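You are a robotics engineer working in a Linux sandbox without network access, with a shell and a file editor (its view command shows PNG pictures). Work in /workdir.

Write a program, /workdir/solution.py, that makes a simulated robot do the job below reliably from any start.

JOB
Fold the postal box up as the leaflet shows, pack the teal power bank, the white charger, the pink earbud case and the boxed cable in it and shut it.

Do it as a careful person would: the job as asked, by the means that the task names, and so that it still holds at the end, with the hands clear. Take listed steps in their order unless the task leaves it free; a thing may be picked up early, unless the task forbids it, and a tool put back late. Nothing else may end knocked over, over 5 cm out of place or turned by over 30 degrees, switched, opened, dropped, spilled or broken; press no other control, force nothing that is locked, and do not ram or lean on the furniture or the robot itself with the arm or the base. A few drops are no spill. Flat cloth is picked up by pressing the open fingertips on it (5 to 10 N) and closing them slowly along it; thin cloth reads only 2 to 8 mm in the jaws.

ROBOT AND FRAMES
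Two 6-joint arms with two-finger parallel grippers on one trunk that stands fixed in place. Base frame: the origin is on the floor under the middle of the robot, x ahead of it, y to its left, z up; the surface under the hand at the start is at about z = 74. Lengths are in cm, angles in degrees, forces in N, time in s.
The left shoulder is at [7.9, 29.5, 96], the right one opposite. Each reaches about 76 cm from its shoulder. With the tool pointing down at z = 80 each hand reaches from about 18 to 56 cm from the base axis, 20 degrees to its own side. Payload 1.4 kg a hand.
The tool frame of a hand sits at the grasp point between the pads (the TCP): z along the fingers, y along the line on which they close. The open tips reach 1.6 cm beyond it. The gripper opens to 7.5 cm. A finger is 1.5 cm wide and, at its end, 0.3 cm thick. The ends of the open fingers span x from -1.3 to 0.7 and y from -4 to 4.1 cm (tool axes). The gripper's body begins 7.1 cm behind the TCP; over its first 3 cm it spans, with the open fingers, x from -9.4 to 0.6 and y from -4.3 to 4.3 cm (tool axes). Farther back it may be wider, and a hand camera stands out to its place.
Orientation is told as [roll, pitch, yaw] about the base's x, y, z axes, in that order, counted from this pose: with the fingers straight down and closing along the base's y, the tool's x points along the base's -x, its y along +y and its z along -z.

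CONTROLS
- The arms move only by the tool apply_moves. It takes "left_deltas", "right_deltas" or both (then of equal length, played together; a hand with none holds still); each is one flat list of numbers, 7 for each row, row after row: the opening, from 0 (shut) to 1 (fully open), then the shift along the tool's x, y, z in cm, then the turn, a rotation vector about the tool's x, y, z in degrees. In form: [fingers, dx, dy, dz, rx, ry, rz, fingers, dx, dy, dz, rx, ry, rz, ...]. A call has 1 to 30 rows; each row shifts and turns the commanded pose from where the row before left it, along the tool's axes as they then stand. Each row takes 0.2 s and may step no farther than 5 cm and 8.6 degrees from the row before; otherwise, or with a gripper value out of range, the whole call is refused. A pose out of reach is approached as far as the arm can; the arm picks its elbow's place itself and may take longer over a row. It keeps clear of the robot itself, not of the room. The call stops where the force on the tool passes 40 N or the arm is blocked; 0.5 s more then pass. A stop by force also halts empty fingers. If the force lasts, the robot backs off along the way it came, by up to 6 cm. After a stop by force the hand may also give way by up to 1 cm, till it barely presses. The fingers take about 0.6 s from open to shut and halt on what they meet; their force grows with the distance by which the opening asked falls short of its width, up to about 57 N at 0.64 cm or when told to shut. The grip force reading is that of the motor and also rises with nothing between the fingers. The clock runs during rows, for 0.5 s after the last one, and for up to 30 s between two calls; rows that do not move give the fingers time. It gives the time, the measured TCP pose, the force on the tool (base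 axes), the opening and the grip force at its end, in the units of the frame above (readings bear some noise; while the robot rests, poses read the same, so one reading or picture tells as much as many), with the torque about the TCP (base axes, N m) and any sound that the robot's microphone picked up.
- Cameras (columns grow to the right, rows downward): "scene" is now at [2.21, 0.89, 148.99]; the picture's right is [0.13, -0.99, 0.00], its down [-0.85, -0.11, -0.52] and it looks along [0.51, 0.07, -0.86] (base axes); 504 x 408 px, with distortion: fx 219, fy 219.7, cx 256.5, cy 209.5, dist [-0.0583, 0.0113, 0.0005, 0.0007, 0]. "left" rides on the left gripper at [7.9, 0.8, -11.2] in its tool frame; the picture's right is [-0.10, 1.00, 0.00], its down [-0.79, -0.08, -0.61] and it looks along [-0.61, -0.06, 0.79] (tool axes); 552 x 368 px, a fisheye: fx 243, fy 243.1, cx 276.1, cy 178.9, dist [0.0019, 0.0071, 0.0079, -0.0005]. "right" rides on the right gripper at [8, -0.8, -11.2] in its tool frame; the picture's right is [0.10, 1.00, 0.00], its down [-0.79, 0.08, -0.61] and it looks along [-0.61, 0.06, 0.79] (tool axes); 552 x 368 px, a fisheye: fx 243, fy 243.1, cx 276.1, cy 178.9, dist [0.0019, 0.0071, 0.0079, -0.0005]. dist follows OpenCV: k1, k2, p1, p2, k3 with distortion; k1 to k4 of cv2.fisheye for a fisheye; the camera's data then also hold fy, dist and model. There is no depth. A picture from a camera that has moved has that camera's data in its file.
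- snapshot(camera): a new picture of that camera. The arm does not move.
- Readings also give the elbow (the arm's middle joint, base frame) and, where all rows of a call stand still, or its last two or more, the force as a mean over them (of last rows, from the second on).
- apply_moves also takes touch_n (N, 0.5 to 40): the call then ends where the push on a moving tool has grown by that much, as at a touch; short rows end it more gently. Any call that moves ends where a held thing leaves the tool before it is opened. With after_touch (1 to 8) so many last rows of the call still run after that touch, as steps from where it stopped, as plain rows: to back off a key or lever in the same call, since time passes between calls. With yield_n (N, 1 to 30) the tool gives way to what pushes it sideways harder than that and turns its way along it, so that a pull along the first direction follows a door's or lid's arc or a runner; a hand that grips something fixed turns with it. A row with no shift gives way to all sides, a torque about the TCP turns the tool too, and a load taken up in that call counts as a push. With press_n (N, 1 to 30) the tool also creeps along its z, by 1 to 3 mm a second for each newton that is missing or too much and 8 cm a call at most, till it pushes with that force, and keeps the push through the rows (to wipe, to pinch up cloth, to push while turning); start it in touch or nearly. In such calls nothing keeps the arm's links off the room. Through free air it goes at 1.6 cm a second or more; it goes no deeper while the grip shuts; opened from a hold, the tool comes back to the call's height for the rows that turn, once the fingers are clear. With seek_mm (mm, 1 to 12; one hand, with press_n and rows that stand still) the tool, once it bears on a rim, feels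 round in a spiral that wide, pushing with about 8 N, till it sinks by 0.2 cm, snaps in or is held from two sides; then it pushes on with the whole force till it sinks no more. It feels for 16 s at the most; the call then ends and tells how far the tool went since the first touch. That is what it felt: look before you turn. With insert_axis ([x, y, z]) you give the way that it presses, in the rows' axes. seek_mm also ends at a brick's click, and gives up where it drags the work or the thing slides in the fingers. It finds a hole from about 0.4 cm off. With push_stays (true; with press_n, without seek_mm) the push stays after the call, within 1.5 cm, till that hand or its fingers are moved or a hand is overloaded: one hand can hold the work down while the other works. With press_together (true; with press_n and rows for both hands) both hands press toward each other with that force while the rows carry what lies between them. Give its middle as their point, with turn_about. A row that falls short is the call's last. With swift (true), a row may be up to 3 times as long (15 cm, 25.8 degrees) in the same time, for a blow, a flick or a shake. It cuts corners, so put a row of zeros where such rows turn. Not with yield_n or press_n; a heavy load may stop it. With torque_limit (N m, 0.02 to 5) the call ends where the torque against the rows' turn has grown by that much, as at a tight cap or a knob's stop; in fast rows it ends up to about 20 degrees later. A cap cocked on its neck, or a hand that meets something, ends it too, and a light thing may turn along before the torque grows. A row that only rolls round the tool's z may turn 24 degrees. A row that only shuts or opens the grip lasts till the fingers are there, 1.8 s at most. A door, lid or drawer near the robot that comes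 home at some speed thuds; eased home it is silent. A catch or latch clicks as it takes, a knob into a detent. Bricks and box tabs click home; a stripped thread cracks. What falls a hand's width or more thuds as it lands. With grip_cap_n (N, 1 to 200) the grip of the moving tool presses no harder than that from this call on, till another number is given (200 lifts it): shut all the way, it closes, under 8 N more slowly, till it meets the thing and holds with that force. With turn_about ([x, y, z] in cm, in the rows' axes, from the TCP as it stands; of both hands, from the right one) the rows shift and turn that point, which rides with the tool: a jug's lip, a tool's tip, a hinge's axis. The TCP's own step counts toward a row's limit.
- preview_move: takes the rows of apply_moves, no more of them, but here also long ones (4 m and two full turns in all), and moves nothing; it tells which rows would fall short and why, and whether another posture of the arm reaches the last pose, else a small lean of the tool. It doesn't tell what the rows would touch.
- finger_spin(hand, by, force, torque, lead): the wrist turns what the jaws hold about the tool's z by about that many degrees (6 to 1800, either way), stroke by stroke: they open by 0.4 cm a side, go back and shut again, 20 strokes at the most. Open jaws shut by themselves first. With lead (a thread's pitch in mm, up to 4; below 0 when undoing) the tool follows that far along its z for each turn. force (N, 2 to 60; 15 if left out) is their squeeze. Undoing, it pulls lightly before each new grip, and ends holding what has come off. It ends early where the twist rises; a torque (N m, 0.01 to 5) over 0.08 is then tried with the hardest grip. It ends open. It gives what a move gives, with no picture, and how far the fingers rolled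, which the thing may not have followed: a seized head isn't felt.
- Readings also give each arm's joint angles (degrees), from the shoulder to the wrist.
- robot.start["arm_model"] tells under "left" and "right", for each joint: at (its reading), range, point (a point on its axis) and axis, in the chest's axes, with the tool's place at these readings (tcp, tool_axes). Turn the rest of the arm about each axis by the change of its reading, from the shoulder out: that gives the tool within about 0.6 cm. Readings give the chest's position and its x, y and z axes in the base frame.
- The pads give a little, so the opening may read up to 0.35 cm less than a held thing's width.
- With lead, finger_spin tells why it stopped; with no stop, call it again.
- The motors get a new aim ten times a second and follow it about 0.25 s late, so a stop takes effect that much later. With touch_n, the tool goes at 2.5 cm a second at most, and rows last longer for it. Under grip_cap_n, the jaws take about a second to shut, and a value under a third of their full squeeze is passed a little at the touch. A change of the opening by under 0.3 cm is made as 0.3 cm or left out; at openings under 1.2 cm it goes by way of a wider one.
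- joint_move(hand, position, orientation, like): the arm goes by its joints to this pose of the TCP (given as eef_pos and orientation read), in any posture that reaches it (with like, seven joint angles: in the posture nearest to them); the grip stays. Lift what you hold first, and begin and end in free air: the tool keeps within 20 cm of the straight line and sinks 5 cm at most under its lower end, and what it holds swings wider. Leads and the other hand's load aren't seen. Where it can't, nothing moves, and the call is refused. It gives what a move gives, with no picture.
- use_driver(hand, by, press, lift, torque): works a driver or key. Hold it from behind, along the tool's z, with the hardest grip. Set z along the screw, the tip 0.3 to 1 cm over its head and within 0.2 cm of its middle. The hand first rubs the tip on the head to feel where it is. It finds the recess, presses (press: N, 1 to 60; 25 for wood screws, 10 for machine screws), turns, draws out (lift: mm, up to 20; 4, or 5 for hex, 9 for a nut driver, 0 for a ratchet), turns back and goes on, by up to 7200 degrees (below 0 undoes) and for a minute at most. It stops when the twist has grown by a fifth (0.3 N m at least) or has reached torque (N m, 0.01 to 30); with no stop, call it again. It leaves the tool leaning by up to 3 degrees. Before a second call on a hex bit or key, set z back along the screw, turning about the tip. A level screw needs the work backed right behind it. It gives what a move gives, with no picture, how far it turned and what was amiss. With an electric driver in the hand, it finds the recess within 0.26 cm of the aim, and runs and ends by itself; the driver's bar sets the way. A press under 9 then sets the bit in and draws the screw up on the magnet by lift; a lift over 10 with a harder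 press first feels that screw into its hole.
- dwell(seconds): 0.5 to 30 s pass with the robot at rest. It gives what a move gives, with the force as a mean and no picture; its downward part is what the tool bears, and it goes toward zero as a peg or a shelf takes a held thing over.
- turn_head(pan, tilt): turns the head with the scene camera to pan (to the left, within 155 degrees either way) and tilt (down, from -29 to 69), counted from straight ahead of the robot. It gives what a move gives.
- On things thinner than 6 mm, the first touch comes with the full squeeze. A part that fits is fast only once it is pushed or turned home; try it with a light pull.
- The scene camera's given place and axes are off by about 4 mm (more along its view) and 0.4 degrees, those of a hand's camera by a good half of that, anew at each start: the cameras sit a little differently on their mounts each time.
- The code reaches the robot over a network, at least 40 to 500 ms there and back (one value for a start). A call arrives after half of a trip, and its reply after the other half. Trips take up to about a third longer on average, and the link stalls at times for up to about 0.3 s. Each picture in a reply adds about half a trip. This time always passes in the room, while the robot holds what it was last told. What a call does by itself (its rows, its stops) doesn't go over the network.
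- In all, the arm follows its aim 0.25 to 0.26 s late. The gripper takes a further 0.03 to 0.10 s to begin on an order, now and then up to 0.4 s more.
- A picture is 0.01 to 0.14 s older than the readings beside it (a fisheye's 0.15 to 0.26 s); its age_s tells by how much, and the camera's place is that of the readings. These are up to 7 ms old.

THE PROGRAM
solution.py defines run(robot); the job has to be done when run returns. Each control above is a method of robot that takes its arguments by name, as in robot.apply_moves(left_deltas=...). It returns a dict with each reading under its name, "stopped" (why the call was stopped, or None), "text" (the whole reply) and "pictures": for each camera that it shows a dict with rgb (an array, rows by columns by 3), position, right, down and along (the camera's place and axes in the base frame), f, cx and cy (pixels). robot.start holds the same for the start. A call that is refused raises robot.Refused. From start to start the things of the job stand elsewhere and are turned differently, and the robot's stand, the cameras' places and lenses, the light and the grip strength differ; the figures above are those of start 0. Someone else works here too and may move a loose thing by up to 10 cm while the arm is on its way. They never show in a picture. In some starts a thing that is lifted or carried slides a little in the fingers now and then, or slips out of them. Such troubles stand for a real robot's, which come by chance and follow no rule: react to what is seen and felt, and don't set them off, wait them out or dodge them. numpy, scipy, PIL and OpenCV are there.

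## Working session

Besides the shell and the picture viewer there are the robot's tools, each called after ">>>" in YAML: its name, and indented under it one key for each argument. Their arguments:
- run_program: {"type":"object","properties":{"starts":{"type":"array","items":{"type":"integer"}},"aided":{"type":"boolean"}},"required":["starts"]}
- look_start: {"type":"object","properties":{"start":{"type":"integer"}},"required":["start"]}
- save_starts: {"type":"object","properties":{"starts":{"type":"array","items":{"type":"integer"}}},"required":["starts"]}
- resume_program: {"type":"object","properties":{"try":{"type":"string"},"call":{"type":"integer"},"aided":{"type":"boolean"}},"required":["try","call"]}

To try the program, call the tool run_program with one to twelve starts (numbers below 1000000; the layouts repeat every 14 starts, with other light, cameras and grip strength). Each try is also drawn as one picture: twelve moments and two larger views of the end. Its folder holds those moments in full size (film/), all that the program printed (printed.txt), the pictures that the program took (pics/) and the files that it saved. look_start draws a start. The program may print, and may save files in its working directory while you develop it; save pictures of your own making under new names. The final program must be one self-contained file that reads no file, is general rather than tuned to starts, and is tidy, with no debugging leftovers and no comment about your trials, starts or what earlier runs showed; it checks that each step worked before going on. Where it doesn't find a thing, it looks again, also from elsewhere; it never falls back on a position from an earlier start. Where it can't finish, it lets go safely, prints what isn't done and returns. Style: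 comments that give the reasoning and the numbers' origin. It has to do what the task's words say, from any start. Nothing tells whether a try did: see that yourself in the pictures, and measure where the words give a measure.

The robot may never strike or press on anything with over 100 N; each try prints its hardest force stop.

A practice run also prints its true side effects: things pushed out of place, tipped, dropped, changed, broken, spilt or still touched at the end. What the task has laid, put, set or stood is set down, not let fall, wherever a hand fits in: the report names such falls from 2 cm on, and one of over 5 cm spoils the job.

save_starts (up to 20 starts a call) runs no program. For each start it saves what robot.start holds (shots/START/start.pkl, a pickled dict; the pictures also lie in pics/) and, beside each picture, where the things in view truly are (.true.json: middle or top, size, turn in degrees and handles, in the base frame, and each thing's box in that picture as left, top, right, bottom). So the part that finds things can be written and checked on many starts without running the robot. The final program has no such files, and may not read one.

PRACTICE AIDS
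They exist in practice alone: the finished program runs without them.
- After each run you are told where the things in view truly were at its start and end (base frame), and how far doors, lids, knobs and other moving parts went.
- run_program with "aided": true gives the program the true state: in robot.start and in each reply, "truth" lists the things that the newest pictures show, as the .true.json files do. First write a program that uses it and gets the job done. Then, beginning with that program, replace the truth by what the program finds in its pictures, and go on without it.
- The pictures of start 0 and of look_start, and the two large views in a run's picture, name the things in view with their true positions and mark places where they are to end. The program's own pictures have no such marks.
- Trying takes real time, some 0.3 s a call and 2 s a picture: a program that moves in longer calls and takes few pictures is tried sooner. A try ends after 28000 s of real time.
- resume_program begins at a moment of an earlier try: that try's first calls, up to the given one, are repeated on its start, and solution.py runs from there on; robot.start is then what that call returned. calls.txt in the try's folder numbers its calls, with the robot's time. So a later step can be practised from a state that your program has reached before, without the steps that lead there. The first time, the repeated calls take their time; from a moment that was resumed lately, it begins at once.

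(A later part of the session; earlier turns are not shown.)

```bash
cd /workdir; cat src/b_see.py
```

```text
# ---------------------------------------------------------------- the blank
# Its own frame: origin on the table under the middle of the floor panel, u across (away
# from the robot), v along it toward the front wall, z up. Sizes in cm, read off rectified
# pictures of the flat blank. A panel: parent, a point of its crease, outward way, outline.

CARD = 0.27
FRONT, BACK, HIGH = 8.64, -8.68, 4.95       # the floor's creases; the height of the lid's


def mirrored(half):
    return half + [(-u, v) for u, v in reversed(half)]


PANELS = {
    'floor': (None, (0, 0), (0, 1), mirrored([(9.15, -8.68), (9.15, 8.64)])),
    'front wall': ('floor', (0, 8.64), (0, 1), mirrored([(9.3, 8.64), (9.3, 13.44)])),
    'wall top': ('front wall', (0, 13.44), (0, 1), mirrored([(9.0, 13.44), (9.0, 14.12)])),
    'inner wall': ('wall top', (0, 14.12), (0, 1), mirrored(
        [(9.0, 14.12), (8.67, 18.62), (6.8, 18.62), (6.6, 18.95), (3.6, 18.95), (3.4, 18.62)])),
    'back wall': ('floor', (0, -8.68), (0, -1), mirrored([(9.3, -8.68), (9.3, -13.49)])),
    'lid': ('back wall', (0, -13.49), (0, -1), mirrored([(8.85, -13.49), (8.85, -29.8)])),
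    'tuck': ('lid', (0, -29.8), (0, -1), mirrored([(8.35, -29.8), (7.1, -33.9)])),
}
for _end, _s in (('near', -1), ('far', 1)):
    for _name, _parent, _crease, _out, _outline in (
            ('side', 'floor', (9.15, 0), (_s, 0), [(9.15, -8.4), (14.0, -8.4), (14.0, 8.3), (9.15, 8.3)]),
            ('front ear', _end + ' side', (11.6, 8.31), (0, 1),
             [(9.6, 8.3), (13.85, 8.3), (13.85, 12.1), (12.8, 14.2), (9.6, 14.2)]),
            ('back ear', _end + ' side', (11.6, -8.31), (0, -1),
             [(9.6, -8.4), (13.85, -8.4), (13.85, -12.0), (12.8, -14.0), (9.6, -14.0)]),
            ('wing', 'lid', (8.74, -22.5), (_s, 0),
             [(8.74, -14.15), (10.25, -14.9), (11.25, -16.0), (12.7, -18.6), (12.7, -27.67), (8.74, -29.1)])):
        PANELS[f'{_end} {_name}'] = (_parent, (_s * _crease[0], _crease[1]), _out,
                                     [(_s * u, v) for u, v in _outline])


def rim(outline, step=0.7):
    """Points round a flat outline, at half the card's thickness, and their tangents."""
    corners = np.array([(u, v, CARD / 2) for u, v in outline])
    points, tangents = [], []
    for a, b in zip(corners, np.roll(corners, -1, axis=0)):
        n = max(1, round(np.linalg.norm(b - a) / step))
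        points += [a + (b - a) * (i + 0.5) / n for i in range(n)]
        tangents += [unit(b - a)] * n
    return np.array(points), np.array(tangents)


RIMS = {name: rim(panel[3]) for name, panel in PANELS.items()}
OWNER = np.concatenate([[name] * len(RIMS[name][0]) for name in PANELS])
SPLITS = np.flatnonzero(OWNER[1:] != OWNER[:-1]) + 1
CREASED = np.concatenate([abs((RIMS[name][0][:, :2] - crease) @ out) < 0.12 for name, (_, crease, out, _) in PANELS.items()])
FLAT_RIMS = np.concatenate([points for points, _ in RIMS.values()])
# a crease counts once, with its flap
DOUBLE = (OWNER == 'floor') | ~CREASED & (distance.cdist(FLAT_RIMS, FLAT_RIMS[CREASED & (OWNER != 'floor')]).min(axis=1) < 0.36)

# The things to pack. Length, width and height (of the charger, without its prongs) and how much
# of each corner is cut off; then the place on the box's floor: u, v and the heading of the long
# side. The places keep clear of the wings and the tuck flap, which come down inside the walls,
# and leave gaps for the fingers. Last, the hue as a window of angles, and the least saturation.
ITEMS = {'teal power bank': ((9.2, 5.6, 2.0, 0.5), (2.7, -3.3, 180), (165, 199, 0.35)),
         'white charger': ((5.4, 3.6, 2.0, 0.3), (-5., -2.9, 90), None),
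         'pink earbud case': ((5.6, 4.4, 2.1, 0.9), (-4., 3.9, 180), (300, 355, 0.22)),
         'boxed cable': ((7.0, 4.8, 1.8, 0.), (3.5, 3.2, 180), (69, 100, 0.5))}
TRAY = 0.7              # the tray's height


def about(axis, angle):
    return turn(np.multiply.outer(angle, axis))


class Blank:
    """Where the blank is believed to lie, how far each crease is bent, and how far it is
    tipped over the floor's front edge. With arrays for numbers it is many guesses at once."""

    def __init__(self, x, y, yaw, bent=None, tilt=0.):
        self.x, self.y, self.yaw, self.tilt = x, y, yaw, tilt
        self.bent = dict(bent or dict.fromkeys(PANELS, 0.))
        self.R = about(Z, yaw) @ about(-X, tilt)
        self.origin = np.stack([x, y, TABLE + 0 * x], -1) + FRONT * (about(Z, yaw) - self.R)[..., 1]

    def axes(self):
        return self.R

    def world(self, point):
        return np.asarray(point, float) @ self.R.T + self.origin

    def local(self, point):
        return (point - self.origin) @ self.R

    def frames(self):
        """For each panel, the turn and shift that take flat coordinates to the base frame."""
        frames = {None: (self.R, self.origin)}
        for name, (parent, crease, out, _) in PANELS.items():
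            R, t = frames[parent]
            pivot, bend = np.array([*crease, CARD / 2]), about([out[1], -out[0], 0], self.bent[name])
            frames[name] = (R @ bend, t + (R @ (pivot - bend @ pivot)[..., None])[..., 0])
        return frames

    def rims(self):
        """The points of all panels' rims, their tangents and the panels' normals, in the base frame."""
        frames, parts = self.frames(), []
        for name, (points, tangents) in RIMS.items():
            R, t = frames[name][0].swapaxes(-1, -2), frames[name][1][..., None, :]
            parts.append((points @ R + t, tangents @ R, (0 * points + Z) @ R))
        return [np.concatenate(part, axis=-2) for part in zip(*parts)]

    def hides(self, eye, points):
        """Whether some panel stands between the eye and each point."""
        hidden, frames = np.zeros(len(points), bool), self.frames()
        for name, panel in PANELS.items():
            R, t = frames[name]
            start, rays = (eye - t) @ R, (points - eye) @ R
            share = (CARD / 2 - start[2]) / (rays[:, 2] + 1e-9)
            hit, corners = start[:2] + share[:, None] * rays[:, :2], cv2.convexHull(np.float32(panel[3]))[:, 0]
            inward = unit(np.roll(corners, -1, axis=0) - corners)[:, ::-1] * [-1, 1]
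            hidden |= ((share > 0) & ((1 - share) * abs(rays[:, 2]) > 0.2)
                       & (np.sum((hit[:, None] - corners) * inward, axis=2).min(axis=1) > -0.1))
        return hidden


# ---------------------------------------------------------------- pictures

APEX = (0.46, 0.19)      # where a fingertip's point shows: tool x, and y beyond the pad
COARSE = 4               # pixels to a cell where whole silhouettes are compared


def sample(image, uv, order=1):
    return ndimage.map_coordinates(image, [uv[..., 1], uv[..., 0]], order=order)


def grid(xs, ys, z):
    return np.stack(np.meshgrid(xs, ys, [z], indexing='ij'), -1)[:, :, 0].astype(float)


class View:
    """One picture. A hand's camera rides on the tool, whose true pose differs from the one
    read by a turn `skew` (degrees) about the TCP and a shift `slip` (cm); the camera sits
    `mount` (cm, tool axes) off its given place. `tints` gathers the table's colour as this
    camera renders it; `limbs` are points of the arms that may be in the way."""

    def __init__(self, picture, tints, limbs=(), tool=None, opening=SPAN, skew=(0, 0, 0), slip=(0, 0, 0), mount=(0, 0, 0)):
        self.picture, self.tool, self.opening = picture, tool, opening
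        self.limbs = limbs  #D
        self.skew, self.slip, self.mount = (np.array(v, float) for v in (skew, slip, mount))
        self.rgb = np.asarray(picture['rgb'], np.float32)
        log = np.log(cv2.GaussianBlur(self.rgb, (0, 0), 0.9) + 2)
        self.light, self.open = log.mean(axis=2), self.open_pixels()
        # log(red / green) and log(green / blue) ignore shadows
        red, yellow = log[..., 0] - log[..., 1], log[..., 1] - log[..., 2]
        uv = self.project(grid(np.arange(33, 57), np.arange(-36, 37), TABLE))
        spots = np.array([sample(image, uv, 0) for image in (red, yellow, self.light, self.open)]).reshape(4, -1).T
        spots = spots[(abs(spots[:, 0] - 0.04) < 0.07) & (abs(spots[:, 1] - 0.135) < 0.085) & (spots[:, 2] > 4) & (spots[:, 3] > 0)]
        if len(spots) > 80:
            tints.append(np.median(spots[:, :2], axis=0))
        tint = np.median(tints, axis=0) if tints else (0.04, 0.135)
        self.red, self.yellow = red - tint[0], yellow - tint[1]
        # lit card lies 0.14 and 0.16 from the table, shaded card up to thrice as far the same way
        astray = abs(self.yellow - 1.25 * self.red)
        self.card = (np.clip((self.red + self.yellow - 0.04) / 0.22, 0, 1) * np.clip(3 - 10 * astray, 0, 1)
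                     * np.clip(3 * (self.light - np.log(12)), 0, 1))
        # fine detail, which is strongest on the card's corrugated edges
        self.busy = cv2.GaussianBlur(abs(self.light - cv2.GaussianBlur(self.light, (0, 0), 2)), (0, 0), 1.5)
        # within 7 cm of an arm, only card and table can be trusted to be what they seem
        self.armless = np.ones_like(self.open)
        for point in limbs:
            size = picture['f'] * 7 / np.linalg.norm(point - self.camera()[0])
            cv2.circle(self.armless, np.int32(self.project(point[None])[0].clip(-2000, 2000)), int(size), 0, -1)
        table = (abs(self.red) < 0.06) & (abs(self.yellow) < 0.07) & (self.light > np.log(40))
        self.clear = np.maximum(np.maximum(self.card, table), self.armless * (astray < 0.3)) * self.open

    def camera(self):
        axes = np.array([self.picture[k] for k in ('right', 'down', 'along')], float).T
        place = np.array(self.picture['position'], float)
        if self.tool is None:
            return place, axes
        E = turn(self.skew)
        return self.tool[0] + self.slip + E @ (place - self.tool[0] + self.tool[1] @ self.mount), E @ axes

    def project(self, points):
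        place, axes = self.camera()
        c, k = self.picture, self.picture['dist']
        x, y, z = np.moveaxis((points - place[..., None, :]) @ axes, -1, 0)
        if c['model'] == 'fisheye':
            r = np.maximum(np.hypot(x, y), 1e-9)
            angle = np.arctan2(r, z)
            a2 = np.minimum(angle**2, 2.)
            gain = angle / r * (1 + a2 * (k[0] + a2 * (k[1] + a2 * (k[2] + a2 * k[3]))))
            x, y = x * gain, y * gain
        else:
            x, y = x / np.maximum(z, 1.), y / np.maximum(z, 1.)
            r2 = np.minimum(x * x + y * y, 4.)
            gain = 1 + r2 * (k[0] + r2 * (k[1] + r2 * k[4]))
            x, y = (x * gain + 2 * k[2] * x * y + k[3] * (r2 + 2 * x * x),
                    y * gain + k[2] * (r2 + 2 * y * y) + 2 * k[3] * x * y)
        return np.stack([c['f'] * x + c['cx'], c['fy'] * y + c['cy']], axis=-1)

    def on_tool(self, points):
        return self.tool[0] + self.slip + np.array(points, float) @ (turn(self.skew) @ self.tool[1]).T

    def open_pixels(self):
        """1 where the picture shows the room, 0 on its border and on the camera's own gripper."""
        mask = np.zeros(self.rgb.shape[:2], np.float32)
        mask[3:-3, 3:-3] = 1
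        if self.tool is not None:
            rows, columns = np.indices(mask.shape) - np.array([self.picture['cy'], self.picture['cx']])[:, None, None]
            mask[(np.hypot(rows, columns) > 266) | (rows > 66) & (abs(columns) < 160)] = 0
            for side in (-1, 1):
                # a finger is a wedge that grows from its tip to 10 cm by 2 cm at its root
                wedge = [(x, side * (self.opening / 2 + y), TIP + 0.15 - depth) for depth in (0, 2, 5, 9)
                         for x in (0.9, -0.2 - depth) for y in (-0.15, 0.5 + 0.22 * depth)]
                cv2.fillConvexPoly(mask, cv2.convexHull(np.int32(self.project(self.on_tool(wedge)).round())), 0)
        return mask

    def find_mount(self):
        """The camera's offset on the open gripper, from where the fingertips show; or None."""
        tips = self.on_tool([[APEX[0], s * (self.opening / 2 + APEX[1]), TIP] for s in (-1, 1)])
        found = []
        for u, v in self.project(tips):
            patch = cv2.resize(cv2.getRectSubPix(self.rgb.mean(axis=2), (40, 40), (u, v + 6)), (160, 160))
            dark, bright = np.percentile(patch[110:], 15), np.median(patch[:20])
            labels, _ = ndimage.label(patch < (dark + bright) / 2)
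            rows, columns = np.nonzero(labels == np.argmax(np.bincount(labels[140:].ravel())[1:]) + 1) if labels[140:].any() else ((), ())
            if bright < dark + 25 or len(rows) == 0 or rows.min() < 8:
                return None
            top = rows < rows.min() + 10
            found.append([u + (columns[top].mean() - 79.5) / 4, v + 6 + (rows[top].mean() - 79.5) / 4])
        axes = turn(self.skew) @ self.tool[1]
        J = np.stack([(self.project(tips - 0.1 * a) - self.project(tips)).ravel() / 0.1 for a in axes.T], axis=1)
        miss = (found - self.project(tips)).ravel()
        offset = np.linalg.solve(J.T @ J + 2 * np.eye(3), J.T @ miss)
        return self.mount + offset if np.abs(miss - J @ offset).max() < 1.2 else None


def silhouette(uv, shape, scale=1):
    """The pixels that the panels cover, given those of their rims' points."""
    mask = np.zeros(shape, np.uint8)
    for part in np.split(np.int32(16 * ((uv + 0.5) / scale - 0.5)), SPLITS):
        cv2.fillPoly(mask, [part], 1, shift=4)
    return mask


def search(score, spread, seed=0):
    """Where `score` is highest: guesses are drawn round zero, then round the best of each
    draw (the cross-entropy method)."""
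    random, mean, cover = np.random.default_rng(seed), 0. * spread, np.diag(spread**2.)
    for _ in range(12):
        guesses = random.multivariate_normal(mean, cover, 64)
        best = guesses[np.argsort(-score(guesses))[:10]]
        cover, mean = 0.45 * cover + 0.55 * np.cov(best.T) + 0.3 * np.outer(*[best.mean(axis=0) - mean] * 2), best.mean(axis=0)
    return mean


class Marks:
    """The rim points that a picture should show: on the silhouette, as an edge against other
    card, or as a dark line (a flat crease, or a sheet seen edge-on)."""

    def __init__(self, view, blank):
        (points, tangents, normals), eye = blank.rims(), view.camera()[0]
        uv = view.project(points)
        covered = silhouette(uv, view.light.shape)
        keep = np.flatnonzero(~DOUBLE & (sample(view.open, uv, 0) > 0))
        keep = keep[~blank.hides(eye, points[keep])]
        points, tangents, normals, uv = points[keep], tangents[keep], normals[keep], uv[keep]
        across = unit(view.project(points + 0.2 * tangents) - uv)[:, ::-1] * [1, -1]
        ahead, behind = (np.any([sample(covered, uv + k * s * across, 0) for k in (3, 6)], axis=0) for s in (1, -1))
        across *= np.where(ahead, -1, 1)[:, None]
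        thick = np.sum((view.project(points + normals * CARD / 2) - uv) * across, axis=1)
        width = abs(np.sum((view.project(points + 0.45 * np.cross(normals, tangents)) - uv) * across, axis=1))
        self.view, self.index, self.across, self.cut = view, keep, across, ~CREASED[keep]
        self.outer, self.thin = ahead ^ behind, ~ahead & ~behind
        flat = ahead & behind & ~self.cut & np.array([abs(blank.bent[name]) < 12 for name in OWNER[keep]], bool)
        self.line = np.where(self.thin, abs(thick) + 3, width * flat)
        # a silhouette runs along the card's outermost face, a crease along the nearer one
        self.face = np.where(self.outer, np.sign(thick), np.sign(np.sum((eye - points) * normals, axis=1)) * ~self.cut * ~self.thin)
        self.uv = uv + (thick * self.face)[:, None] * across
        # crowded marks, as on an edge seen end-on, say no more than one every few pixels
        crowd = np.maximum(1 - distance.cdist(uv, uv) / 7, 0).sum(axis=1)
        # the wall top's two creases lie too close together to tell apart
        faint = flat & ((width < 2.2) | np.isin(OWNER[keep], ('wall top', 'inner wall')))
        self.weight = np.where(self.outer | self.thin, 1, 0.6) * ~faint / crowd

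    def offsets(self, blank):
        """How far along their normals the marks move for other guesses."""
        points, _, normals = (part[..., self.index, :] for part in blank.rims())
        return np.sum((self.view.project(points + normals * self.face[:, None] * CARD / 2) - self.uv) * self.across, axis=-1)

    def match(self, reach):
        """How far along its normal each mark finds its edge or line, and how clearly (0 to 1);
        the latter is NaN where something dark is in the way."""
        offsets, normal = np.arange(-reach, reach + 1.), self.across[:, None]

        def profile(image, beside=0.):
            path = self.uv[:, None] + (np.arange(-reach - 3, reach + 4.) + beside)[..., None] * normal
            values = np.mean([sample(image, path + t * normal[..., ::-1] * [1, -1]) for t in (-2, 0, 2)], axis=0)
            threes = (values[:, :-2] + values[:, 1:-1] + values[:, 2:]) / 3
            return threes[:, :-4], values[:, 3:-3], threes[:, 4:]

        card, light, clear, busy = (profile(image) for image in (self.view.card, self.view.light, self.view.clear, self.view.busy))
        left, right = (profile(self.view.light, s * self.line[:, None])[1] for s in (-1, 1))
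        groove, inside = (left + right) / 2 - light[1] - 0.3 * abs(left - right), np.minimum(card[0], card[2]) > 0.6
        # a crease is some 6 % darker than the card on both sides, a wall 25 % or more
        step = np.select([kind[:, None] for kind in (self.outer, self.thin, self.line > 0, self.cut)], [
            (card[0] - card[2]) * np.minimum(2 * clear[2], 1), 2.5 * groove, 16 * groove * (groove < 0.2) * inside,
            (14 * busy[1] + abs(light[0] - light[2])) * inside], 4 * abs(light[0] - light[2]) * inside)
        at = np.argmax(np.minimum(step, 0.7 + 0.1 * step) * (1 - 0.4 * (offsets / reach)**2), axis=1)
        near = np.clip(at[:, None] + np.arange(-2, 3), 0, 2 * reach)
        top = np.take_along_axis(step, near, axis=1)
        weight = np.maximum(top - 0.6 * top.max(axis=1, keepdims=True), 1e-6)
        sure = np.clip(2.5 * top.max(axis=1) - 0.6, 0, 1)
        blocked = (sure < 0.5) & (np.minimum(clear[0], clear[2])[:, reach] < 0.4)
        return np.sum(weight * near, axis=1) / weight.sum(axis=1) - reach, np.where(blocked, np.nan, sure)

    def agreement(self):
        """The weight of the marks that lie on their edges, and of those that could."""
        miss, sure = self.match(3)
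        return np.nansum(self.weight * sure / (1 + (miss / 2)**4)), np.sum(self.weight[~np.isnan(sure)])


class Fit:
    """The blank as one picture shows it. `doubt` says how far each number of the `guess` may
    be off: 'place' (cm), 'yaw', 'tilt', the hand's 'skew' (degrees) and 'slip' (cm), and
    the creases by their names. All of these are searched and fitted together."""

    def __init__(self, view, guess, doubt):
        doubt = {'place': 1.5, 'yaw': 3, 'tilt': 0, 'skew': 1.5, 'slip': 0.3, **doubt}
        self.view, self.guess, self.names = view, guess, [name for name in PANELS if doubt.get(name)]
        self.start = np.array([0, 0, guess.yaw, guess.tilt, *view.skew, *view.slip, *(guess.bent[n] for n in self.names)])
        self.spread = np.array([doubt[k] for k in ['place'] * 2 + ['yaw', 'tilt'] + ['skew'] * 3 + ['slip'] * 3 + self.names], float)
        shape = np.array(view.card.shape[::-1]) // COARSE
        self.votes = cv2.resize(view.clear * (2 * view.card - 1), shape, interpolation=cv2.INTER_AREA)
        self.apart = ndimage.distance_transform_edt((view.card < 0.5) & (view.clear > 0.4))
        unknown, tries = np.flatnonzero(self.spread[10:] > 7), []
        small = [self.names[k] for k in unknown if self.names[k].endswith(('wing', 'ear'))]
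        # right fits match 0.75 to 0.9 of their marks; the worse the best so far, the wider the search
        for seed, (width, enough) in enumerate(((0, 1), (1.2, 0.8), (1.7, 0.76), (2.4, 0.68), (4, 0.62), (6, 0))):
            z = search(self.overlap, width * (self.spread > 0), seed) if width else np.zeros(len(self.start))
            z, _ = self.refine(z, (9, 5), small)
            if width and self.spread[1] > 0.5:
                z = self.scan(z, 1, 0.35)       # the silhouette says least along the box
            for k in unknown:
                z = self.scan(z, 10 + k, 3.5)
            z, blur = self.refine(z, (6, 4, 3))
            on, of = Marks(view, self.apply(z)).agreement()
            tries.append((1.4 * on - 0.4 * of + self.overlap(z[None])[0], on / max(of, 15), z, blur))
            _, self.share, z, blur = max(tries, key=lambda one: one[0])
            if self.share > enough:
                break
        self.blank, self.unsure = self.apply(z), dict(zip(self.names, (blur * self.spread)[10:]))

    def apply(self, z):
        """Set the view, and give the blank, that are `z` doubts away from the guess."""
        x = self.start + z * self.spread
        self.view.skew, self.view.slip = x[..., 4:7], x[..., 7:10]
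        place = [self.guess.x, self.guess.y] + x[..., :2] @ about(Z, self.guess.yaw)[:2, :2].T
        return Blank(*place.T, x.T[2], {**self.guess.bent, **dict(zip(self.names, x.T[10:]))}, x.T[3])

    def overlap(self, zs):
        """How well guesses explain the picture's card: by the area they cover and, as a sheet
        seen edge-on has none, by how close their rims keep to it."""
        uvs = self.view.project(self.apply(zs).rims()[0])
        area = np.array([self.votes[silhouette(uv, self.votes.shape, COARSE) > 0].sum() for uv in uvs])
        stray = np.minimum(sample(self.apart, uvs[:, ~DOUBLE], 0), 12).sum(axis=1)
        return area / 6 - stray / 40 - 3 * np.log(1 + zs**2 / 2).sum(axis=1)

    def scan(self, z, k, stride):
        """Try one number at all values that its doubt allows."""
        values = np.arange(-3.3, 3.3, stride / self.spread[k])
        values = values[abs(self.start[k] + values * self.spread[k] - 55) < 68]
        zs = np.tile(z, (1 + len(values), 1))
        zs[1:, k] = values
        edges = np.array([Marks(self.view, self.apply(trial)).agreement() for trial in zs]) @ [1.4, -0.4]
        return zs[np.argmax(edges + self.overlap(zs))]

    def refine(self, z, reaches, but=()):
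        """Pull the marks, `but` those of some flaps, onto the picture's edges. Also gives what
        is left of each doubt."""
        for reach in reaches:
            marks = Marks(self.view, self.apply(z))
            miss, sure = marks.match(reach)
            sure = np.nan_to_num(sure) * ~np.isin(OWNER[marks.index], but)
            moves = marks.offsets(self.apply(z + 0.02 * np.eye(len(z) + 1, len(z))))
            J, step = (moves[:-1] - moves[-1]).T / 0.02, 0 * z
            for scale in np.array([0.6, 0.4, 0.3, 0.3, 0.3]) * reach + 0.6:
                # neighbours err alike, so a mark counts as if it were good to 1.5 pixels only
                weight = marks.weight * sure / (1 + ((miss - J @ step) / scale)**2)**2 / 1.5**2
                prior = 1 / (1 + (z + step)**2 / 4)
                normal = J.T @ (J * weight[:, None]) + np.diag(prior)
                step = np.linalg.solve(normal, J.T @ (weight * miss) - prior * z)
            z = z + step
        return z, np.sqrt(np.diag(np.linalg.inv(normal)))


def table_edge(view, blank):
    """The x of the table's near edge: the last strong brightening on the way to the blank."""
    xs = np.arange(12, blank.x - 10, 0.25)
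    light = sample(view.light, view.project(grid(xs, np.arange(-30, 12), TABLE)))
    rise = np.median(light[6:] - light[:-6], axis=1)
    steps = np.flatnonzero((rise == ndimage.maximum_filter1d(rise, 15)) & (rise > 0.35))
    return xs[3 + steps[-1]] if len(steps) else blank.x - 14


def tray_outline(view):
    """Points round the blue tray."""
    spots = grid(np.arange(20, 90, 0.5), np.arange(-10, 55, 0.5), TABLE + 0.6)
    red, green, blue = (sample(view.rgb[..., k], view.project(spots)) for k in range(3))
    labels, count = ndimage.label(ndimage.binary_opening((blue > 1.6 * red) & (blue > 1.2 * green) & (green > 1.25 * red), iterations=1))
    if count == 0:
        raise Trouble('the tray is not to be seen')
    corners = cv2.boxPoints(cv2.minAreaRect(spots[labels == 1 + np.argmax(np.bincount(labels.ravel())[1:])][:, :2].astype(np.float32)))
    return np.linspace(corners, np.roll(corners, 1, axis=0), 30).reshape(-1, 2)


def colour_votes(view, name):
    """For each pixel: 1 if it has a thing's colour, -1 if it has another, 0 if it can't tell."""
    red, yellow = view.red + 0.035, view.yellow + 0.115     # from white rather than from the table
    hue, saturation = np.degrees(np.arctan2(yellow, red)) % 360, np.hypot(red, yellow)
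    if ITEMS[name][2]:
        low, high, least = ITEMS[name][2]
        like = np.float32((hue > low) & (hue < high) & (saturation > least) & (view.light > np.log(18)))
        unlike = 1 - like
    else:
        # the charger's top outshines the table; its sides take on the colour of what it lies on
        bright = np.clip((view.light - np.percentile(view.light[view.open > 0], 85) + 0.55) / 0.6, 0, 1)
        like = np.float32(bright * (saturation < 0.075))
        unlike = 1. * ((saturation > 0.25) | (abs(view.red) < 0.04) & (abs(view.yellow) < 0.04) | (view.card > 0.8))
    like = cv2.morphologyEx(like, cv2.MORPH_CLOSE, np.ones((5, 5)))     # over the print
    return view.open * (like - unlike * (1 - like) * np.maximum(view.armless, view.light > np.log(70)))


def find_item(view, name, near, support):
    """Look for a thing within 13 cm of the points `near`. `support` tells the height of its
    foot at a place. Gives the middle of its foot and the heading of its long side, or None."""
    (length, width, height, cut), votes, eye = ITEMS[name][0], colour_votes(view, name), view.camera()[0]
    spots = grid(*(np.arange(min(along) - 15, max(along) + 15, 0.4) for along in np.transpose(near)), TABLE + 2.4)
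    like = np.maximum(sample(votes, view.project(spots)), 0)
    blobs = ndimage.gaussian_filter(like, 3) - ndimage.gaussian_filter(like, 9)
    blobs *= distance.cdist(spots.reshape(-1, 3)[:, :2], near).min(axis=1).reshape(blobs.shape) < 13
    peaks = (blobs == ndimage.maximum_filter(blobs, 11)) & (blobs > 0.15)
    corners = np.array([(a * (length / 2 - cut * k), b * (width / 2 - cut * (1 - k))) for a in (-1, 1) for b in (-1, 1) for k in (0, 1)])
    cell, found = 0.1, []
    for spot in spots[peaks][np.argsort(-blobs[peaks])[:3]]:
        # the picture as it falls on the plane of the thing's top
        top = support(spot) + height
        origin = (eye + (spot - eye) * (eye[2] - top) / (eye[2] - spot[2]))[:2] - 9
        plan = sample(votes, view.project(grid(*(origin[:, None] + np.arange(0, 18, cell)), top)))

        def covered(x, y, heading):
            rim = origin + 9 + [x, y] + corners @ about(Z, heading)[:2, :2].T
            foot = eye[:2] + (rim - eye[:2]) * (eye[2] - top) / (eye[2] - top + height)
            hull = cv2.convexHull(np.int32((np.r_[rim, foot] - origin)[:, ::-1] / cell + 0.5))
            return cv2.fillConvexPoly(np.zeros(plan.shape, np.uint8), hull, 1) > 0

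        def score(guesses):
            return np.array([plan[covered(*guess)].sum() for guess in guesses])

        # a squarish thing also fits fairly well when turned by a right angle
        tries = [base + search(lambda more: score(base + more), np.array([0.8, 0.8, 20])) for base in np.outer((0, 60, 120), Z)]
        best = tries[np.argmax(score(tries))]
        inside = covered(*best)
        beside = ndimage.binary_dilation(inside, iterations=12) & ~inside
        quality = min(plan[inside].mean(), 0.15 - plan[beside].mean())
        found.append((quality, np.array([*origin + 9 + best[:2], top - height]), best[2]))
    quality, *place = max(found, key=lambda one: one[0], default=(0,))
    ITEMLOG[:] = [round(one[0], 2) for one in found]  #D
    return place if quality > (0.33 if view.tool is None else 0.5) else None
```

```bash
cd /workdir; cat src/c_move.py src/d_crease.py
```

```text
# ---------------------------------------------------------------- the arms

class Trouble(Exception):
    """A step that could not be done."""


class Arms:
    """Moves the hands to true poses. The readings come from the motors and are some degrees
    off, so each hand carries a correction that its camera keeps up to date."""

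    def __init__(self, robot):
        self.robot, self.reply = robot, dict(robot.start)
        self.aimed = {hand: self.read(hand) for hand in SHOULDER}
        self.opening = {hand: min(self.get(hand, 'gripper_width'), SPAN) for hand in SHOULDER}
        self.skew = {hand: np.zeros(3) for hand in SHOULDER}     # in the arm's upright plane
        self.slip = {hand: np.zeros(3) for hand in SHOULDER}
        self.mounts, self.lessons = ({hand: [] for hand in SHOULDER} for _ in range(2))
        self.tints = {camera: [] for camera in ('scene', *SHOULDER)}
        self.clicks, self.adrift = 0, set()

    def get(self, hand, reading):
        return np.array(self.reply[f'{hand}_{reading}'], float)

    def read(self, hand):
        angles = self.get(hand, 'orientation')
        return self.get(hand, 'eef_pos'), Rotation.from_euler('xyz', angles, degrees=True).as_matrix() @ DOWN

    @staticmethod
    def plane(hand, p, R):
        w = wrist(hand, p, R)
        return turn(Z * np.degrees(np.arctan2(w[1], w[0])))

    def true(self, hand, pose=None):
        p, R = pose or self.read(hand)
        return p + self.slip[hand], turn(self.plane(hand, p, R) @ self.skew[hand]) @ R

    def goal(self, hand):
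        """The true pose that the hand was last sent to."""
        return self.true(hand, self.aimed[hand])

    def asked(self, hand, p, R):
        """What the motors must read for the hand to be truly at a pose."""
        return p - self.slip[hand], turn(-self.plane(hand, p, R) @ self.skew[hand]) @ R

    def ease(self, hand, p, R, *_):
        return ease(hand, *self.asked(hand, p, R))

    def room(self, hand, p, R, *_):
        """Like `ease`, with each cm from the robot's other parts counting as 4 degrees."""
        other, pose = ('left' if hand == 'right' else 'right'), self.asked(hand, p, R)
        return min(ease(hand, *pose), 4 * gap(balls(hand, *pose), balls(other, *self.aimed[other])))

    def tip(self, hand):
        p, R = self.true(hand)
        return p + TIP * R[:, 2]

    def limbs(self, hand):
        """Points along an arm, from its shoulder to its fingers."""
        points = joints(hand, *self.read(hand))[2][0]
        return [*np.linspace(points[1], points[2], 5), *np.linspace(points[2], points[3], 5), *balls(hand, *self.read(hand))]

    def view(self, camera):
        self.reply.update(self.robot.dwell(seconds=0.5))    # the picture is older than its pose
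        picture = self.robot.snapshot(camera=camera)['pictures'][camera]
        limbs = [point for hand in SHOULDER if hand != camera for point in self.limbs(hand)]
        if camera == 'scene':
            return View(picture, self.tints[camera], limbs)
        tool, mounts = self.read(camera), self.mounts[camera]
        view = View(picture, self.tints[camera], limbs, tool, self.get(camera, 'gripper_width'),
                    self.plane(camera, *tool) @ self.skew[camera], self.slip[camera])
        mount = view.find_mount() if view.opening > SPAN - 0.2 else None
        if mount is not None:
            mounts.append(mount)
        if mounts:
            view.mount = np.median(mounts, axis=0)
        return view

    def learn(self, hand, view):
        self.skew[hand], self.slip[hand] = self.plane(hand, *view.tool).T @ view.skew, view.slip.copy()
        self.lessons[hand].append((self.skew[hand], self.slip[hand]))

    def recall(self, hand):
        """Go back to the hand's usual correction, so that errors don't pile up from look to look."""
        if self.lessons[hand]:
            self.skew[hand], self.slip[hand] = np.median(self.lessons[hand], axis=0)

    def move(self, paths, step=4.5, angle=8.3, still=0, holding=False, **options):
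        """Play lists of (position, axes, opening) waypoints, one list a hand. Gives None,
        or why the move ended early. Unless the hand is `holding` something, the robot's
        notice that a thing has left the jaws is no reason to end: flaps do that."""
        rows, legs_of_rows = {hand: [] for hand in paths}, []
        for k in range(max(map(len, paths.values()))):
            legs, count = {}, 1
            for hand, path in paths.items():
                p, R, opening = path[min(k, len(path) - 1)]
                # the gripper ignores or rounds up changes under 0.3 cm
                if opening is not None and (abs(opening - self.opening[hand]) > 0.305 or opening == 0):
                    self.opening[hand] = float(np.clip(opening, 0, SPAN))
                p, R = self.asked(hand, p, R)
                legs[hand] = p - self.aimed[hand][0], turn_of(self.aimed[hand][1].T @ R)
                count = max(count, int(np.ceil(np.linalg.norm(legs[hand][0]) / step - 1e-6)),
                            int(np.ceil(np.linalg.norm(legs[hand][1]) / angle - 1e-6)))
            legs_of_rows += [k] * count
            for hand, (shift, spin) in legs.items():
                for _ in range(count):
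                    p, R = self.aimed[hand]
                    rows[hand].append([self.opening[hand] / SPAN, *(R.T @ shift / count), *(spin / count)])
                    self.aimed[hand] = p + shift / count, R @ turn(spin / count)
        for hand in paths:
            rows[hand] += [[self.opening[hand] / SPAN, 0, 0, 0, 0, 0, 0]] * still
        for first in range(0, len(rows[hand]), 30):
            deltas = {hand + '_deltas': [float(x) for row in rows[hand][first:first + 30] for x in row] for hand in rows}
            self.reply.update(self.robot.apply_moves(**deltas, **options))
            self.clicks += sum(line.count('click') for line in self.reply['text'].split('\n') if 'heard' in line)
            short = [line for line in self.reply['text'].split('\n') if 'out of reach' in line]
            why = self.reply['stopped'] or (short[0] if short else None)
            if why:
                # the robot now counts its rows from where the hands have got to
                for hand in paths:
                    self.aimed[hand] = self.read(hand)
                self.adrift.update(paths)
                if 'left the tool' in why and not holding:
                    row = re.search(r'row (\d+)', why)
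                    k = legs_of_rows[min(first + int(row[1]) - 1, len(legs_of_rows) - 1) if row else -1]
                    return self.move({hand: path[min(k, len(path) - 1):] for hand, path in paths.items()},
                                     step, angle, still, True, **options)
                stopnote(why)  #D
                return why
        return None

    def settle(self, hand, p, R, opening, lag=0., **options):
        """Go to a pose in free air, asking for as much more as the soft joints fall short by.
        Gives that extra, which also suits poses near by."""
        for _ in range(3):
            stopped = self.move({hand: [(p + lag, R, opening)]}, step=1.5, **options)
            miss = p - self.true(hand)[0]
            if stopped or np.linalg.norm(miss) < 0.2:
                break
            lag = lag + 0.8 * np.clip(miss, -1, 1)
        return lag

    def shift(self, hand, by, opening=None, **options):
        p, R = self.goal(hand)
        return self.move({hand: [(p + by, R, opening)]}, **options)

    def raised(self, hand, p, R, clear):
        """The pose lifted till both fingertips are `clear` cm over the table; where the arm
        can't do that, the hand tilts its wrist toward the shoulder."""
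        tip = p + TIP * R[:, 2]
        for tilt in range(0, 61, 4):
            S = turn(-tilt * self.plane(hand, p, R)[:, 1]) @ R
            q = tip - TIP * S[:, 2] + max(0., TABLE + clear + SPAN / 2 * abs(S[2, 1]) - tip[2]) * Z
            if self.ease(hand, q, S) > 4:
                return q, S
        return q + TIP * (S[:, 2] - R[:, 2]), R

    def route(self, hand, p, R, opening, clear):
        """Waypoints to a pose that keep the fingertips `clear` cm over the table on the way."""
        ends = [self.raised(hand, *pose, clear) for pose in (self.goal(hand), (p, R))]
        path = [(*ends[0], None)]
        rolls = [joints(hand, *pose)[0][5] for pose in ends]
        if abs(rolls[0] - rolls[1]) > 100:
            # the shortest turn might run into the last joint's stop
            middle = (ends[0][0] + ends[1][0]) / 2
            spin = np.mean(rolls) * (-1 if hand == 'right' else 1)
            path.append((*self.raised(hand, middle, self.plane(hand, middle, DOWN) @ turn(Z * spin) @ DOWN, clear), opening))
        return path + [(*ends[1], opening), (p, R, opening)]

    def travel(self, hand, p, R, opening, clear=9., **options):
        if hand in self.adrift:
            # After a stop under load the robot's aim differs from the reading by up to 1 cm.
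            # A joint move, in free air, names the aim outright.
            self.move({hand: [(*self.raised(hand, *self.goal(hand), clear), None)]})
            self.adrift.discard(hand)
            position, axes = self.aimed[hand] = self.read(hand)
            try:
                self.reply.update(self.robot.joint_move(
                    hand=hand, position=position.tolist(),
                    orientation=Rotation.from_matrix(axes @ DOWN).as_euler('xyz', degrees=True).tolist()))
            except self.robot.Refused:
                pass
        return self.move({hand: self.route(hand, p, R, opening, clear)}, **options)


# ---------------------------------------------------------------- creasing
# Card springs back by about half, so a flap that has to stand upright is first folded nearly
# flat. One hand does that: its inner finger holds the card down behind the crease, its outer
# finger takes the flap's edge, and the hand rolls inward while the jaws close.

NOTCH = 0.31            # the smallest change of the opening that the gripper makes


def springs_back_to(peak):
    """Where a crease comes to rest after a bend to `peak` degrees (measured on this card)."""
    return max(0., 0.64 * (peak - 17))


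def straddle(out, side, roll, lean=0.):
    """Tool axes with the jaws across a crease whose flap points along `out`: rolled inward
    about the crease by `roll`, leaning along it by `lean`; `side` picks the outer finger."""
    y = side * out
    return turn(np.cross(out, Z) * roll) @ turn(out * lean) @ np.c_[np.cross(Z, y), y, -Z]


def corner(radius, angle, inset, roll):
    """A point of the flap's outer face from the inner fingertip: along the jaws, and up the fingers."""
    x = radius * cos(angle) + CARD / 2 * sin(angle) + inset
    z = radius * sin(angle) - CARD / 2 * (1 + cos(angle))
    return x * cos(roll) + z * sin(roll), z * cos(roll) - x * sin(roll)


class Foothold:
    """A hand whose inner fingertip is pressed on one spot of the card and stays there, while
    the hand rolls, spins and closes about it."""

    def __init__(self, arms, hand, blank, spot, out, side, opening, roll=0., lean=0.):
        self.arms, self.hand, self.blank, self.side = arms, hand, blank, side
        self.spot, self.out, self.opening, self.roll, self.lean = np.array([*spot[:2], CARD]), out, opening, roll, lean
        self.depth, self.push, self.borne = 0., 0., 1.      # borne: the inner finger's share of the push

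    def pose(self, lift=0., push=0.):
        R = self.blank.axes() @ straddle(self.out, self.side, self.roll, self.lean)
        # a rolled finger stands on its back edge, 0.3 cm behind the pad
        heel = self.blank.world(self.spot - 0.28 * self.out + lift * Z)
        p = heel - R @ [0, -self.side * (self.opening / 2 + 0.28), TIP] + 0.75 * abs(sin(self.lean)) * Z
        load = heel + R[:, 1] * self.side * self.opening * (1 - self.borne)
        return (*pushing(self.hand, p, R, load, -Z * push), self.opening)

    def felt(self):
        return self.arms.get(self.hand, 'ft_force')[2]

    def bear(self, push):
        """Go to the present pose, pushing down with `push`. Gives the squeeze."""
        # the arm yields upward by 1 cm for about 45 N
        self.depth += np.clip((self.push - self.felt()) / 45, -0.3, 0.3) if self.push else 0.
        self.push = push
        stopped = self.arms.move({self.hand: [self.pose(-self.depth, push)]})
        note(self)  #D
        if stopped:
            raise Trouble('the hand was stopped')
        return self.squeeze()

    def squeeze(self):
        """The outer pad's force. The jaws give 1 cm for 62 N, and on a rolled hand half of
        what the inner finger bears along them helps to close them."""
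        give = self.arms.get(self.hand, 'gripper_width') - self.arms.opening[self.hand]
        grip = self.arms.get(self.hand, 'grip_force')
        return (grip if grip > 1 else min(62 * give, 0.)) + self.felt() * sin(max(self.roll, 0)) / 2

    def land(self, push, over):
        self.arms.travel(self.hand, *self.arms.raised(self.hand, *self.pose()[:2], over), self.opening, over)
        self.arms.move({self.hand: [self.pose(1.)]}, step=1.5)
        self.arms.move({self.hand: [self.pose(), self.pose(0, 0.7 * push)]}, step=0.3)
        self.push = push
        for _ in range(7):
            if abs(self.felt() - push) < 3:
                break
            self.bear(push)
        NOTE[1:] = [f'z{self.depth:.1f}']  #D

    def level(self):
        """Roll till both fingertips bear, as the torque about the TCP tells."""
        stride, last = 1.2, 0
        for _ in range(7):
            push, twist = (self.blank.axes().T @ self.arms.get(self.hand, k) for k in ('ft_force', 'ft_torque'))
            share = 0.5 - (100 * twist @ np.cross(self.out, Z) - TIP * push @ self.out) / (max(push[2], 5) * self.opening)
            if 0.25 < share < 0.8:
                break
            way = 1 if share < 0.5 else -1
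            stride /= 2 if way == -last or 0.1 < share < 0.9 else 1
            self.roll, last = self.roll + way * stride, way
            self.depth += np.radians(way * stride) * self.opening / 2
            self.bear(self.push)
            NOTE[-1] = f'({self.roll:.1f})'  #D

    def most_roll(self):
        """How far the wrist can roll here, with some degrees to spare."""
        now, best = self.roll, 20
        for self.roll in range(22, 58, 2):
            if min(self.arms.ease(self.hand, *self.pose(0.3, push)) for push in (0, 24)) < 3:
                break
            best = self.roll
        self.roll = now
        return best

    def rise(self, over):
        self.arms.move({self.hand: [self.pose(0.3), (*self.arms.raised(self.hand, *self.pose()[:2], over), None)]}, step=2.5)

    def leave(self, path, over):
        """Let go by way of `path`, open the jaws, and roll back while rising."""
        self.roll = min(self.roll, self.most_roll() - 6)
        # the jaws answer sooner than the arm: opened under load they would dig into the table
        path = path + [self.pose(0.2 - self.depth)]
        self.opening = SPAN
        path += [self.pose(0.3 + sin(max(self.roll, 0)) / 2)]
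        self.roll = min(self.roll, 5.)
        self.arms.move({self.hand: path + [(*self.arms.raised(self.hand, *self.pose()[:2], over), SPAN)]}, step=2.5)


def lift_flap(foot, length, angle, inset):
    """Raise a flap by its edge, to about upright at best. Gives its angle and the inset.

    Up to about 40 degrees from the pad the edge sticks to it, so it is carried by rolling;
    beyond that it slides up the pad as the jaws close, with next to no grip force."""
    most, reach = foot.most_roll(), corner(length, angle, 0, 0)[0]
    # A closing step that makes the inner finger skid shakes the edge down a little. While the
    # edge is at the very tip, the stroke must get by on one hard squeeze.
    low = length * sin(angle) < 0.7
    foot.bear(7)
    foot.opening = min(foot.opening - NOTCH, reach + inset - 0.05)
    foot.bear(7)
    squeeze = foot.bear(17 if low else 24)
    for _ in range(4 if angle < 36 else 0):
        if squeeze > (9 if low else 3.5):
            break
        foot.opening -= NOTCH
        squeeze = foot.bear(foot.push)
    if angle < 36:
        inset = foot.arms.get(foot.hand, 'gripper_width') - reach
    on_pad, foot.borne, angles = corner(length, angle, inset, foot.roll)[1], 1., np.arange(0., 100.)
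    slack = 0.
    while angle < (84 if foot.roll < 20 else 78) and foot.opening > 3:
        # far rolled, friction in the jaws hides the squeeze: go by how the span has shrunk
        closing = squeeze < (7 if low else 4.5) if foot.roll < 20 or low else slack > 0.12
        if closing and low or foot.roll >= most:
            break
        if closing:
            foot.opening -= NOTCH
            foot.roll = min(most, foot.roll + (2.5 if angle - foot.roll < 45 and foot.roll > 1 else 0))
        else:
            foot.roll = min(most, foot.roll + (6 if squeeze > 10 else 3.5))
        squeeze, width = foot.bear(24), foot.arms.get(foot.hand, 'gripper_width')
        if closing and squeeze < 4.5 and angle - foot.roll > 33:
            angle = max(angle, angles[corner(length, angles, inset, foot.roll)[0] > width].max(initial=0))
            on_pad = corner(length, angle, inset, foot.roll)[1]
        else:
            height = on_pad * cos(foot.roll) + width * sin(foot.roll) + 0.2
            angle = max(angle, np.degrees(np.arcsin(min(height / length, 0.997))))
            if closing or foot.roll < 20:
                inset = min(inset, (width - corner(length, angle, 0, foot.roll)[0]) / cos(foot.roll))
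        slack = width - corner(length, angle, inset, foot.roll)[0]
        NOTE[-1] += f'~{angle:.0f};'  #D
    return angle, inset


def fold_over(foot, length, angle, inset, peak):
    """Push a raised flap over: first the outer pad bears on its edge, then the fingertip on its
    face, at about 0.6 of its length. Gives the angle reached and the way back."""
    most, back = min(foot.most_roll(), 42), []
    for aim in np.arange(angle + 1, peak + 1):
        x, z = corner(0.62 * length, max(aim, 115), inset, 0)
        roll = min(most, np.degrees(np.arctan2(z, x)), max(foot.roll, aim - 68), foot.roll + 8)
        if aim - roll < 90:
            width = corner(length, aim, inset, roll)[0]
        elif aim > 160:
            width = np.hypot(x, z)
        else:
            width = (inset * sin(aim) + CARD / 2 * (1 + cos(aim))) / sin(aim - roll)
        if aim - roll > 90 and corner(length, aim, inset, roll)[0] < 0.6:
            break       # the edge would meet the inner finger
        if width < foot.opening - NOTCH or abs(roll - foot.roll) > 6 and aim > 120 or aim + 1 > peak:
            foot.roll, foot.opening = roll, width if width < foot.opening - NOTCH else foot.opening
            foot.borne = np.interp(aim, [110, 175], [1, 0.5])
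            if foot.bear(22) > 22:
                break
            angle = aim
            back.insert(0, (aim, foot.pose(-foot.depth, 10), foot.roll))
            NOTE[-1] += f'~{angle:.0f};'  #D
    back = [step for step in back if step[0] > 110][1::2]
    if back:
        foot.roll, foot.opening = back[-1][2], back[-1][1][2]
    return angle, [step[1] for step in back]


# The side walls: the point of the crease where the hand works, and which finger is the outer
# one. Their creases go no further than about 138 degrees.
SIDES = {'near side': ((-9.15, -4), 1), 'far side': ((9.15, -4), -1)}
WALL, SIDE_PEAK = 4.85, 142

# Flaps that are pinched by their faces: where the fingertips go, the way the fingers point at
# no lean, and the flap's length. Then the grips to choose from: whether the fingers' widening
# side faces away from the crease (1) or toward it (-1), and their lean toward the crease.
PINCHES = {'tuck': ((0, -31.7), (1, 0), 4.1, [(wide, lean) for wide in (1, -1) for lean in range(50, 131, 20)])}
for _end, _s in (('near', -1), ('far', 1)):
    for _which, _v in (('front', 1), ('back', -1)):
        PINCHES[f'{_end} {_which} ear'] = ((_s * 12.05, _v * 12.6), (-_s, 0), 5.9,
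                                           [(1, -20), (1, -10), (1, 0), (1, 10), (-1, 0), (-1, 10), (-1, 20)])
    PINCHES[_end + ' wing'] = ((_s * 11.5, -26.2), (0, 1), 3.96, [(1, 10), (1, 18), (1, 26), (1, 34)])

# the angles that the locked front wall gives to itself and its neighbours
LOCKED = {'front wall': 90., 'wall top': 80., 'inner wall': 100., 'near side': 90., 'far side': 90., 'near front ear': 90., 'far front ear': 90.}

# Where along the front wall the left hand takes the box, and its pitch. The second way leaves
# room for the right hand at the far back ear.
MIDDLE, ASIDE = (0, 18), (-4, 30)

HOVER = 5.3             # fingertips this high over their grip pass over the things and the walls
SQUEEZE = 28            # N; holds the power bank tenfold and doesn't crush the cable's carton
```

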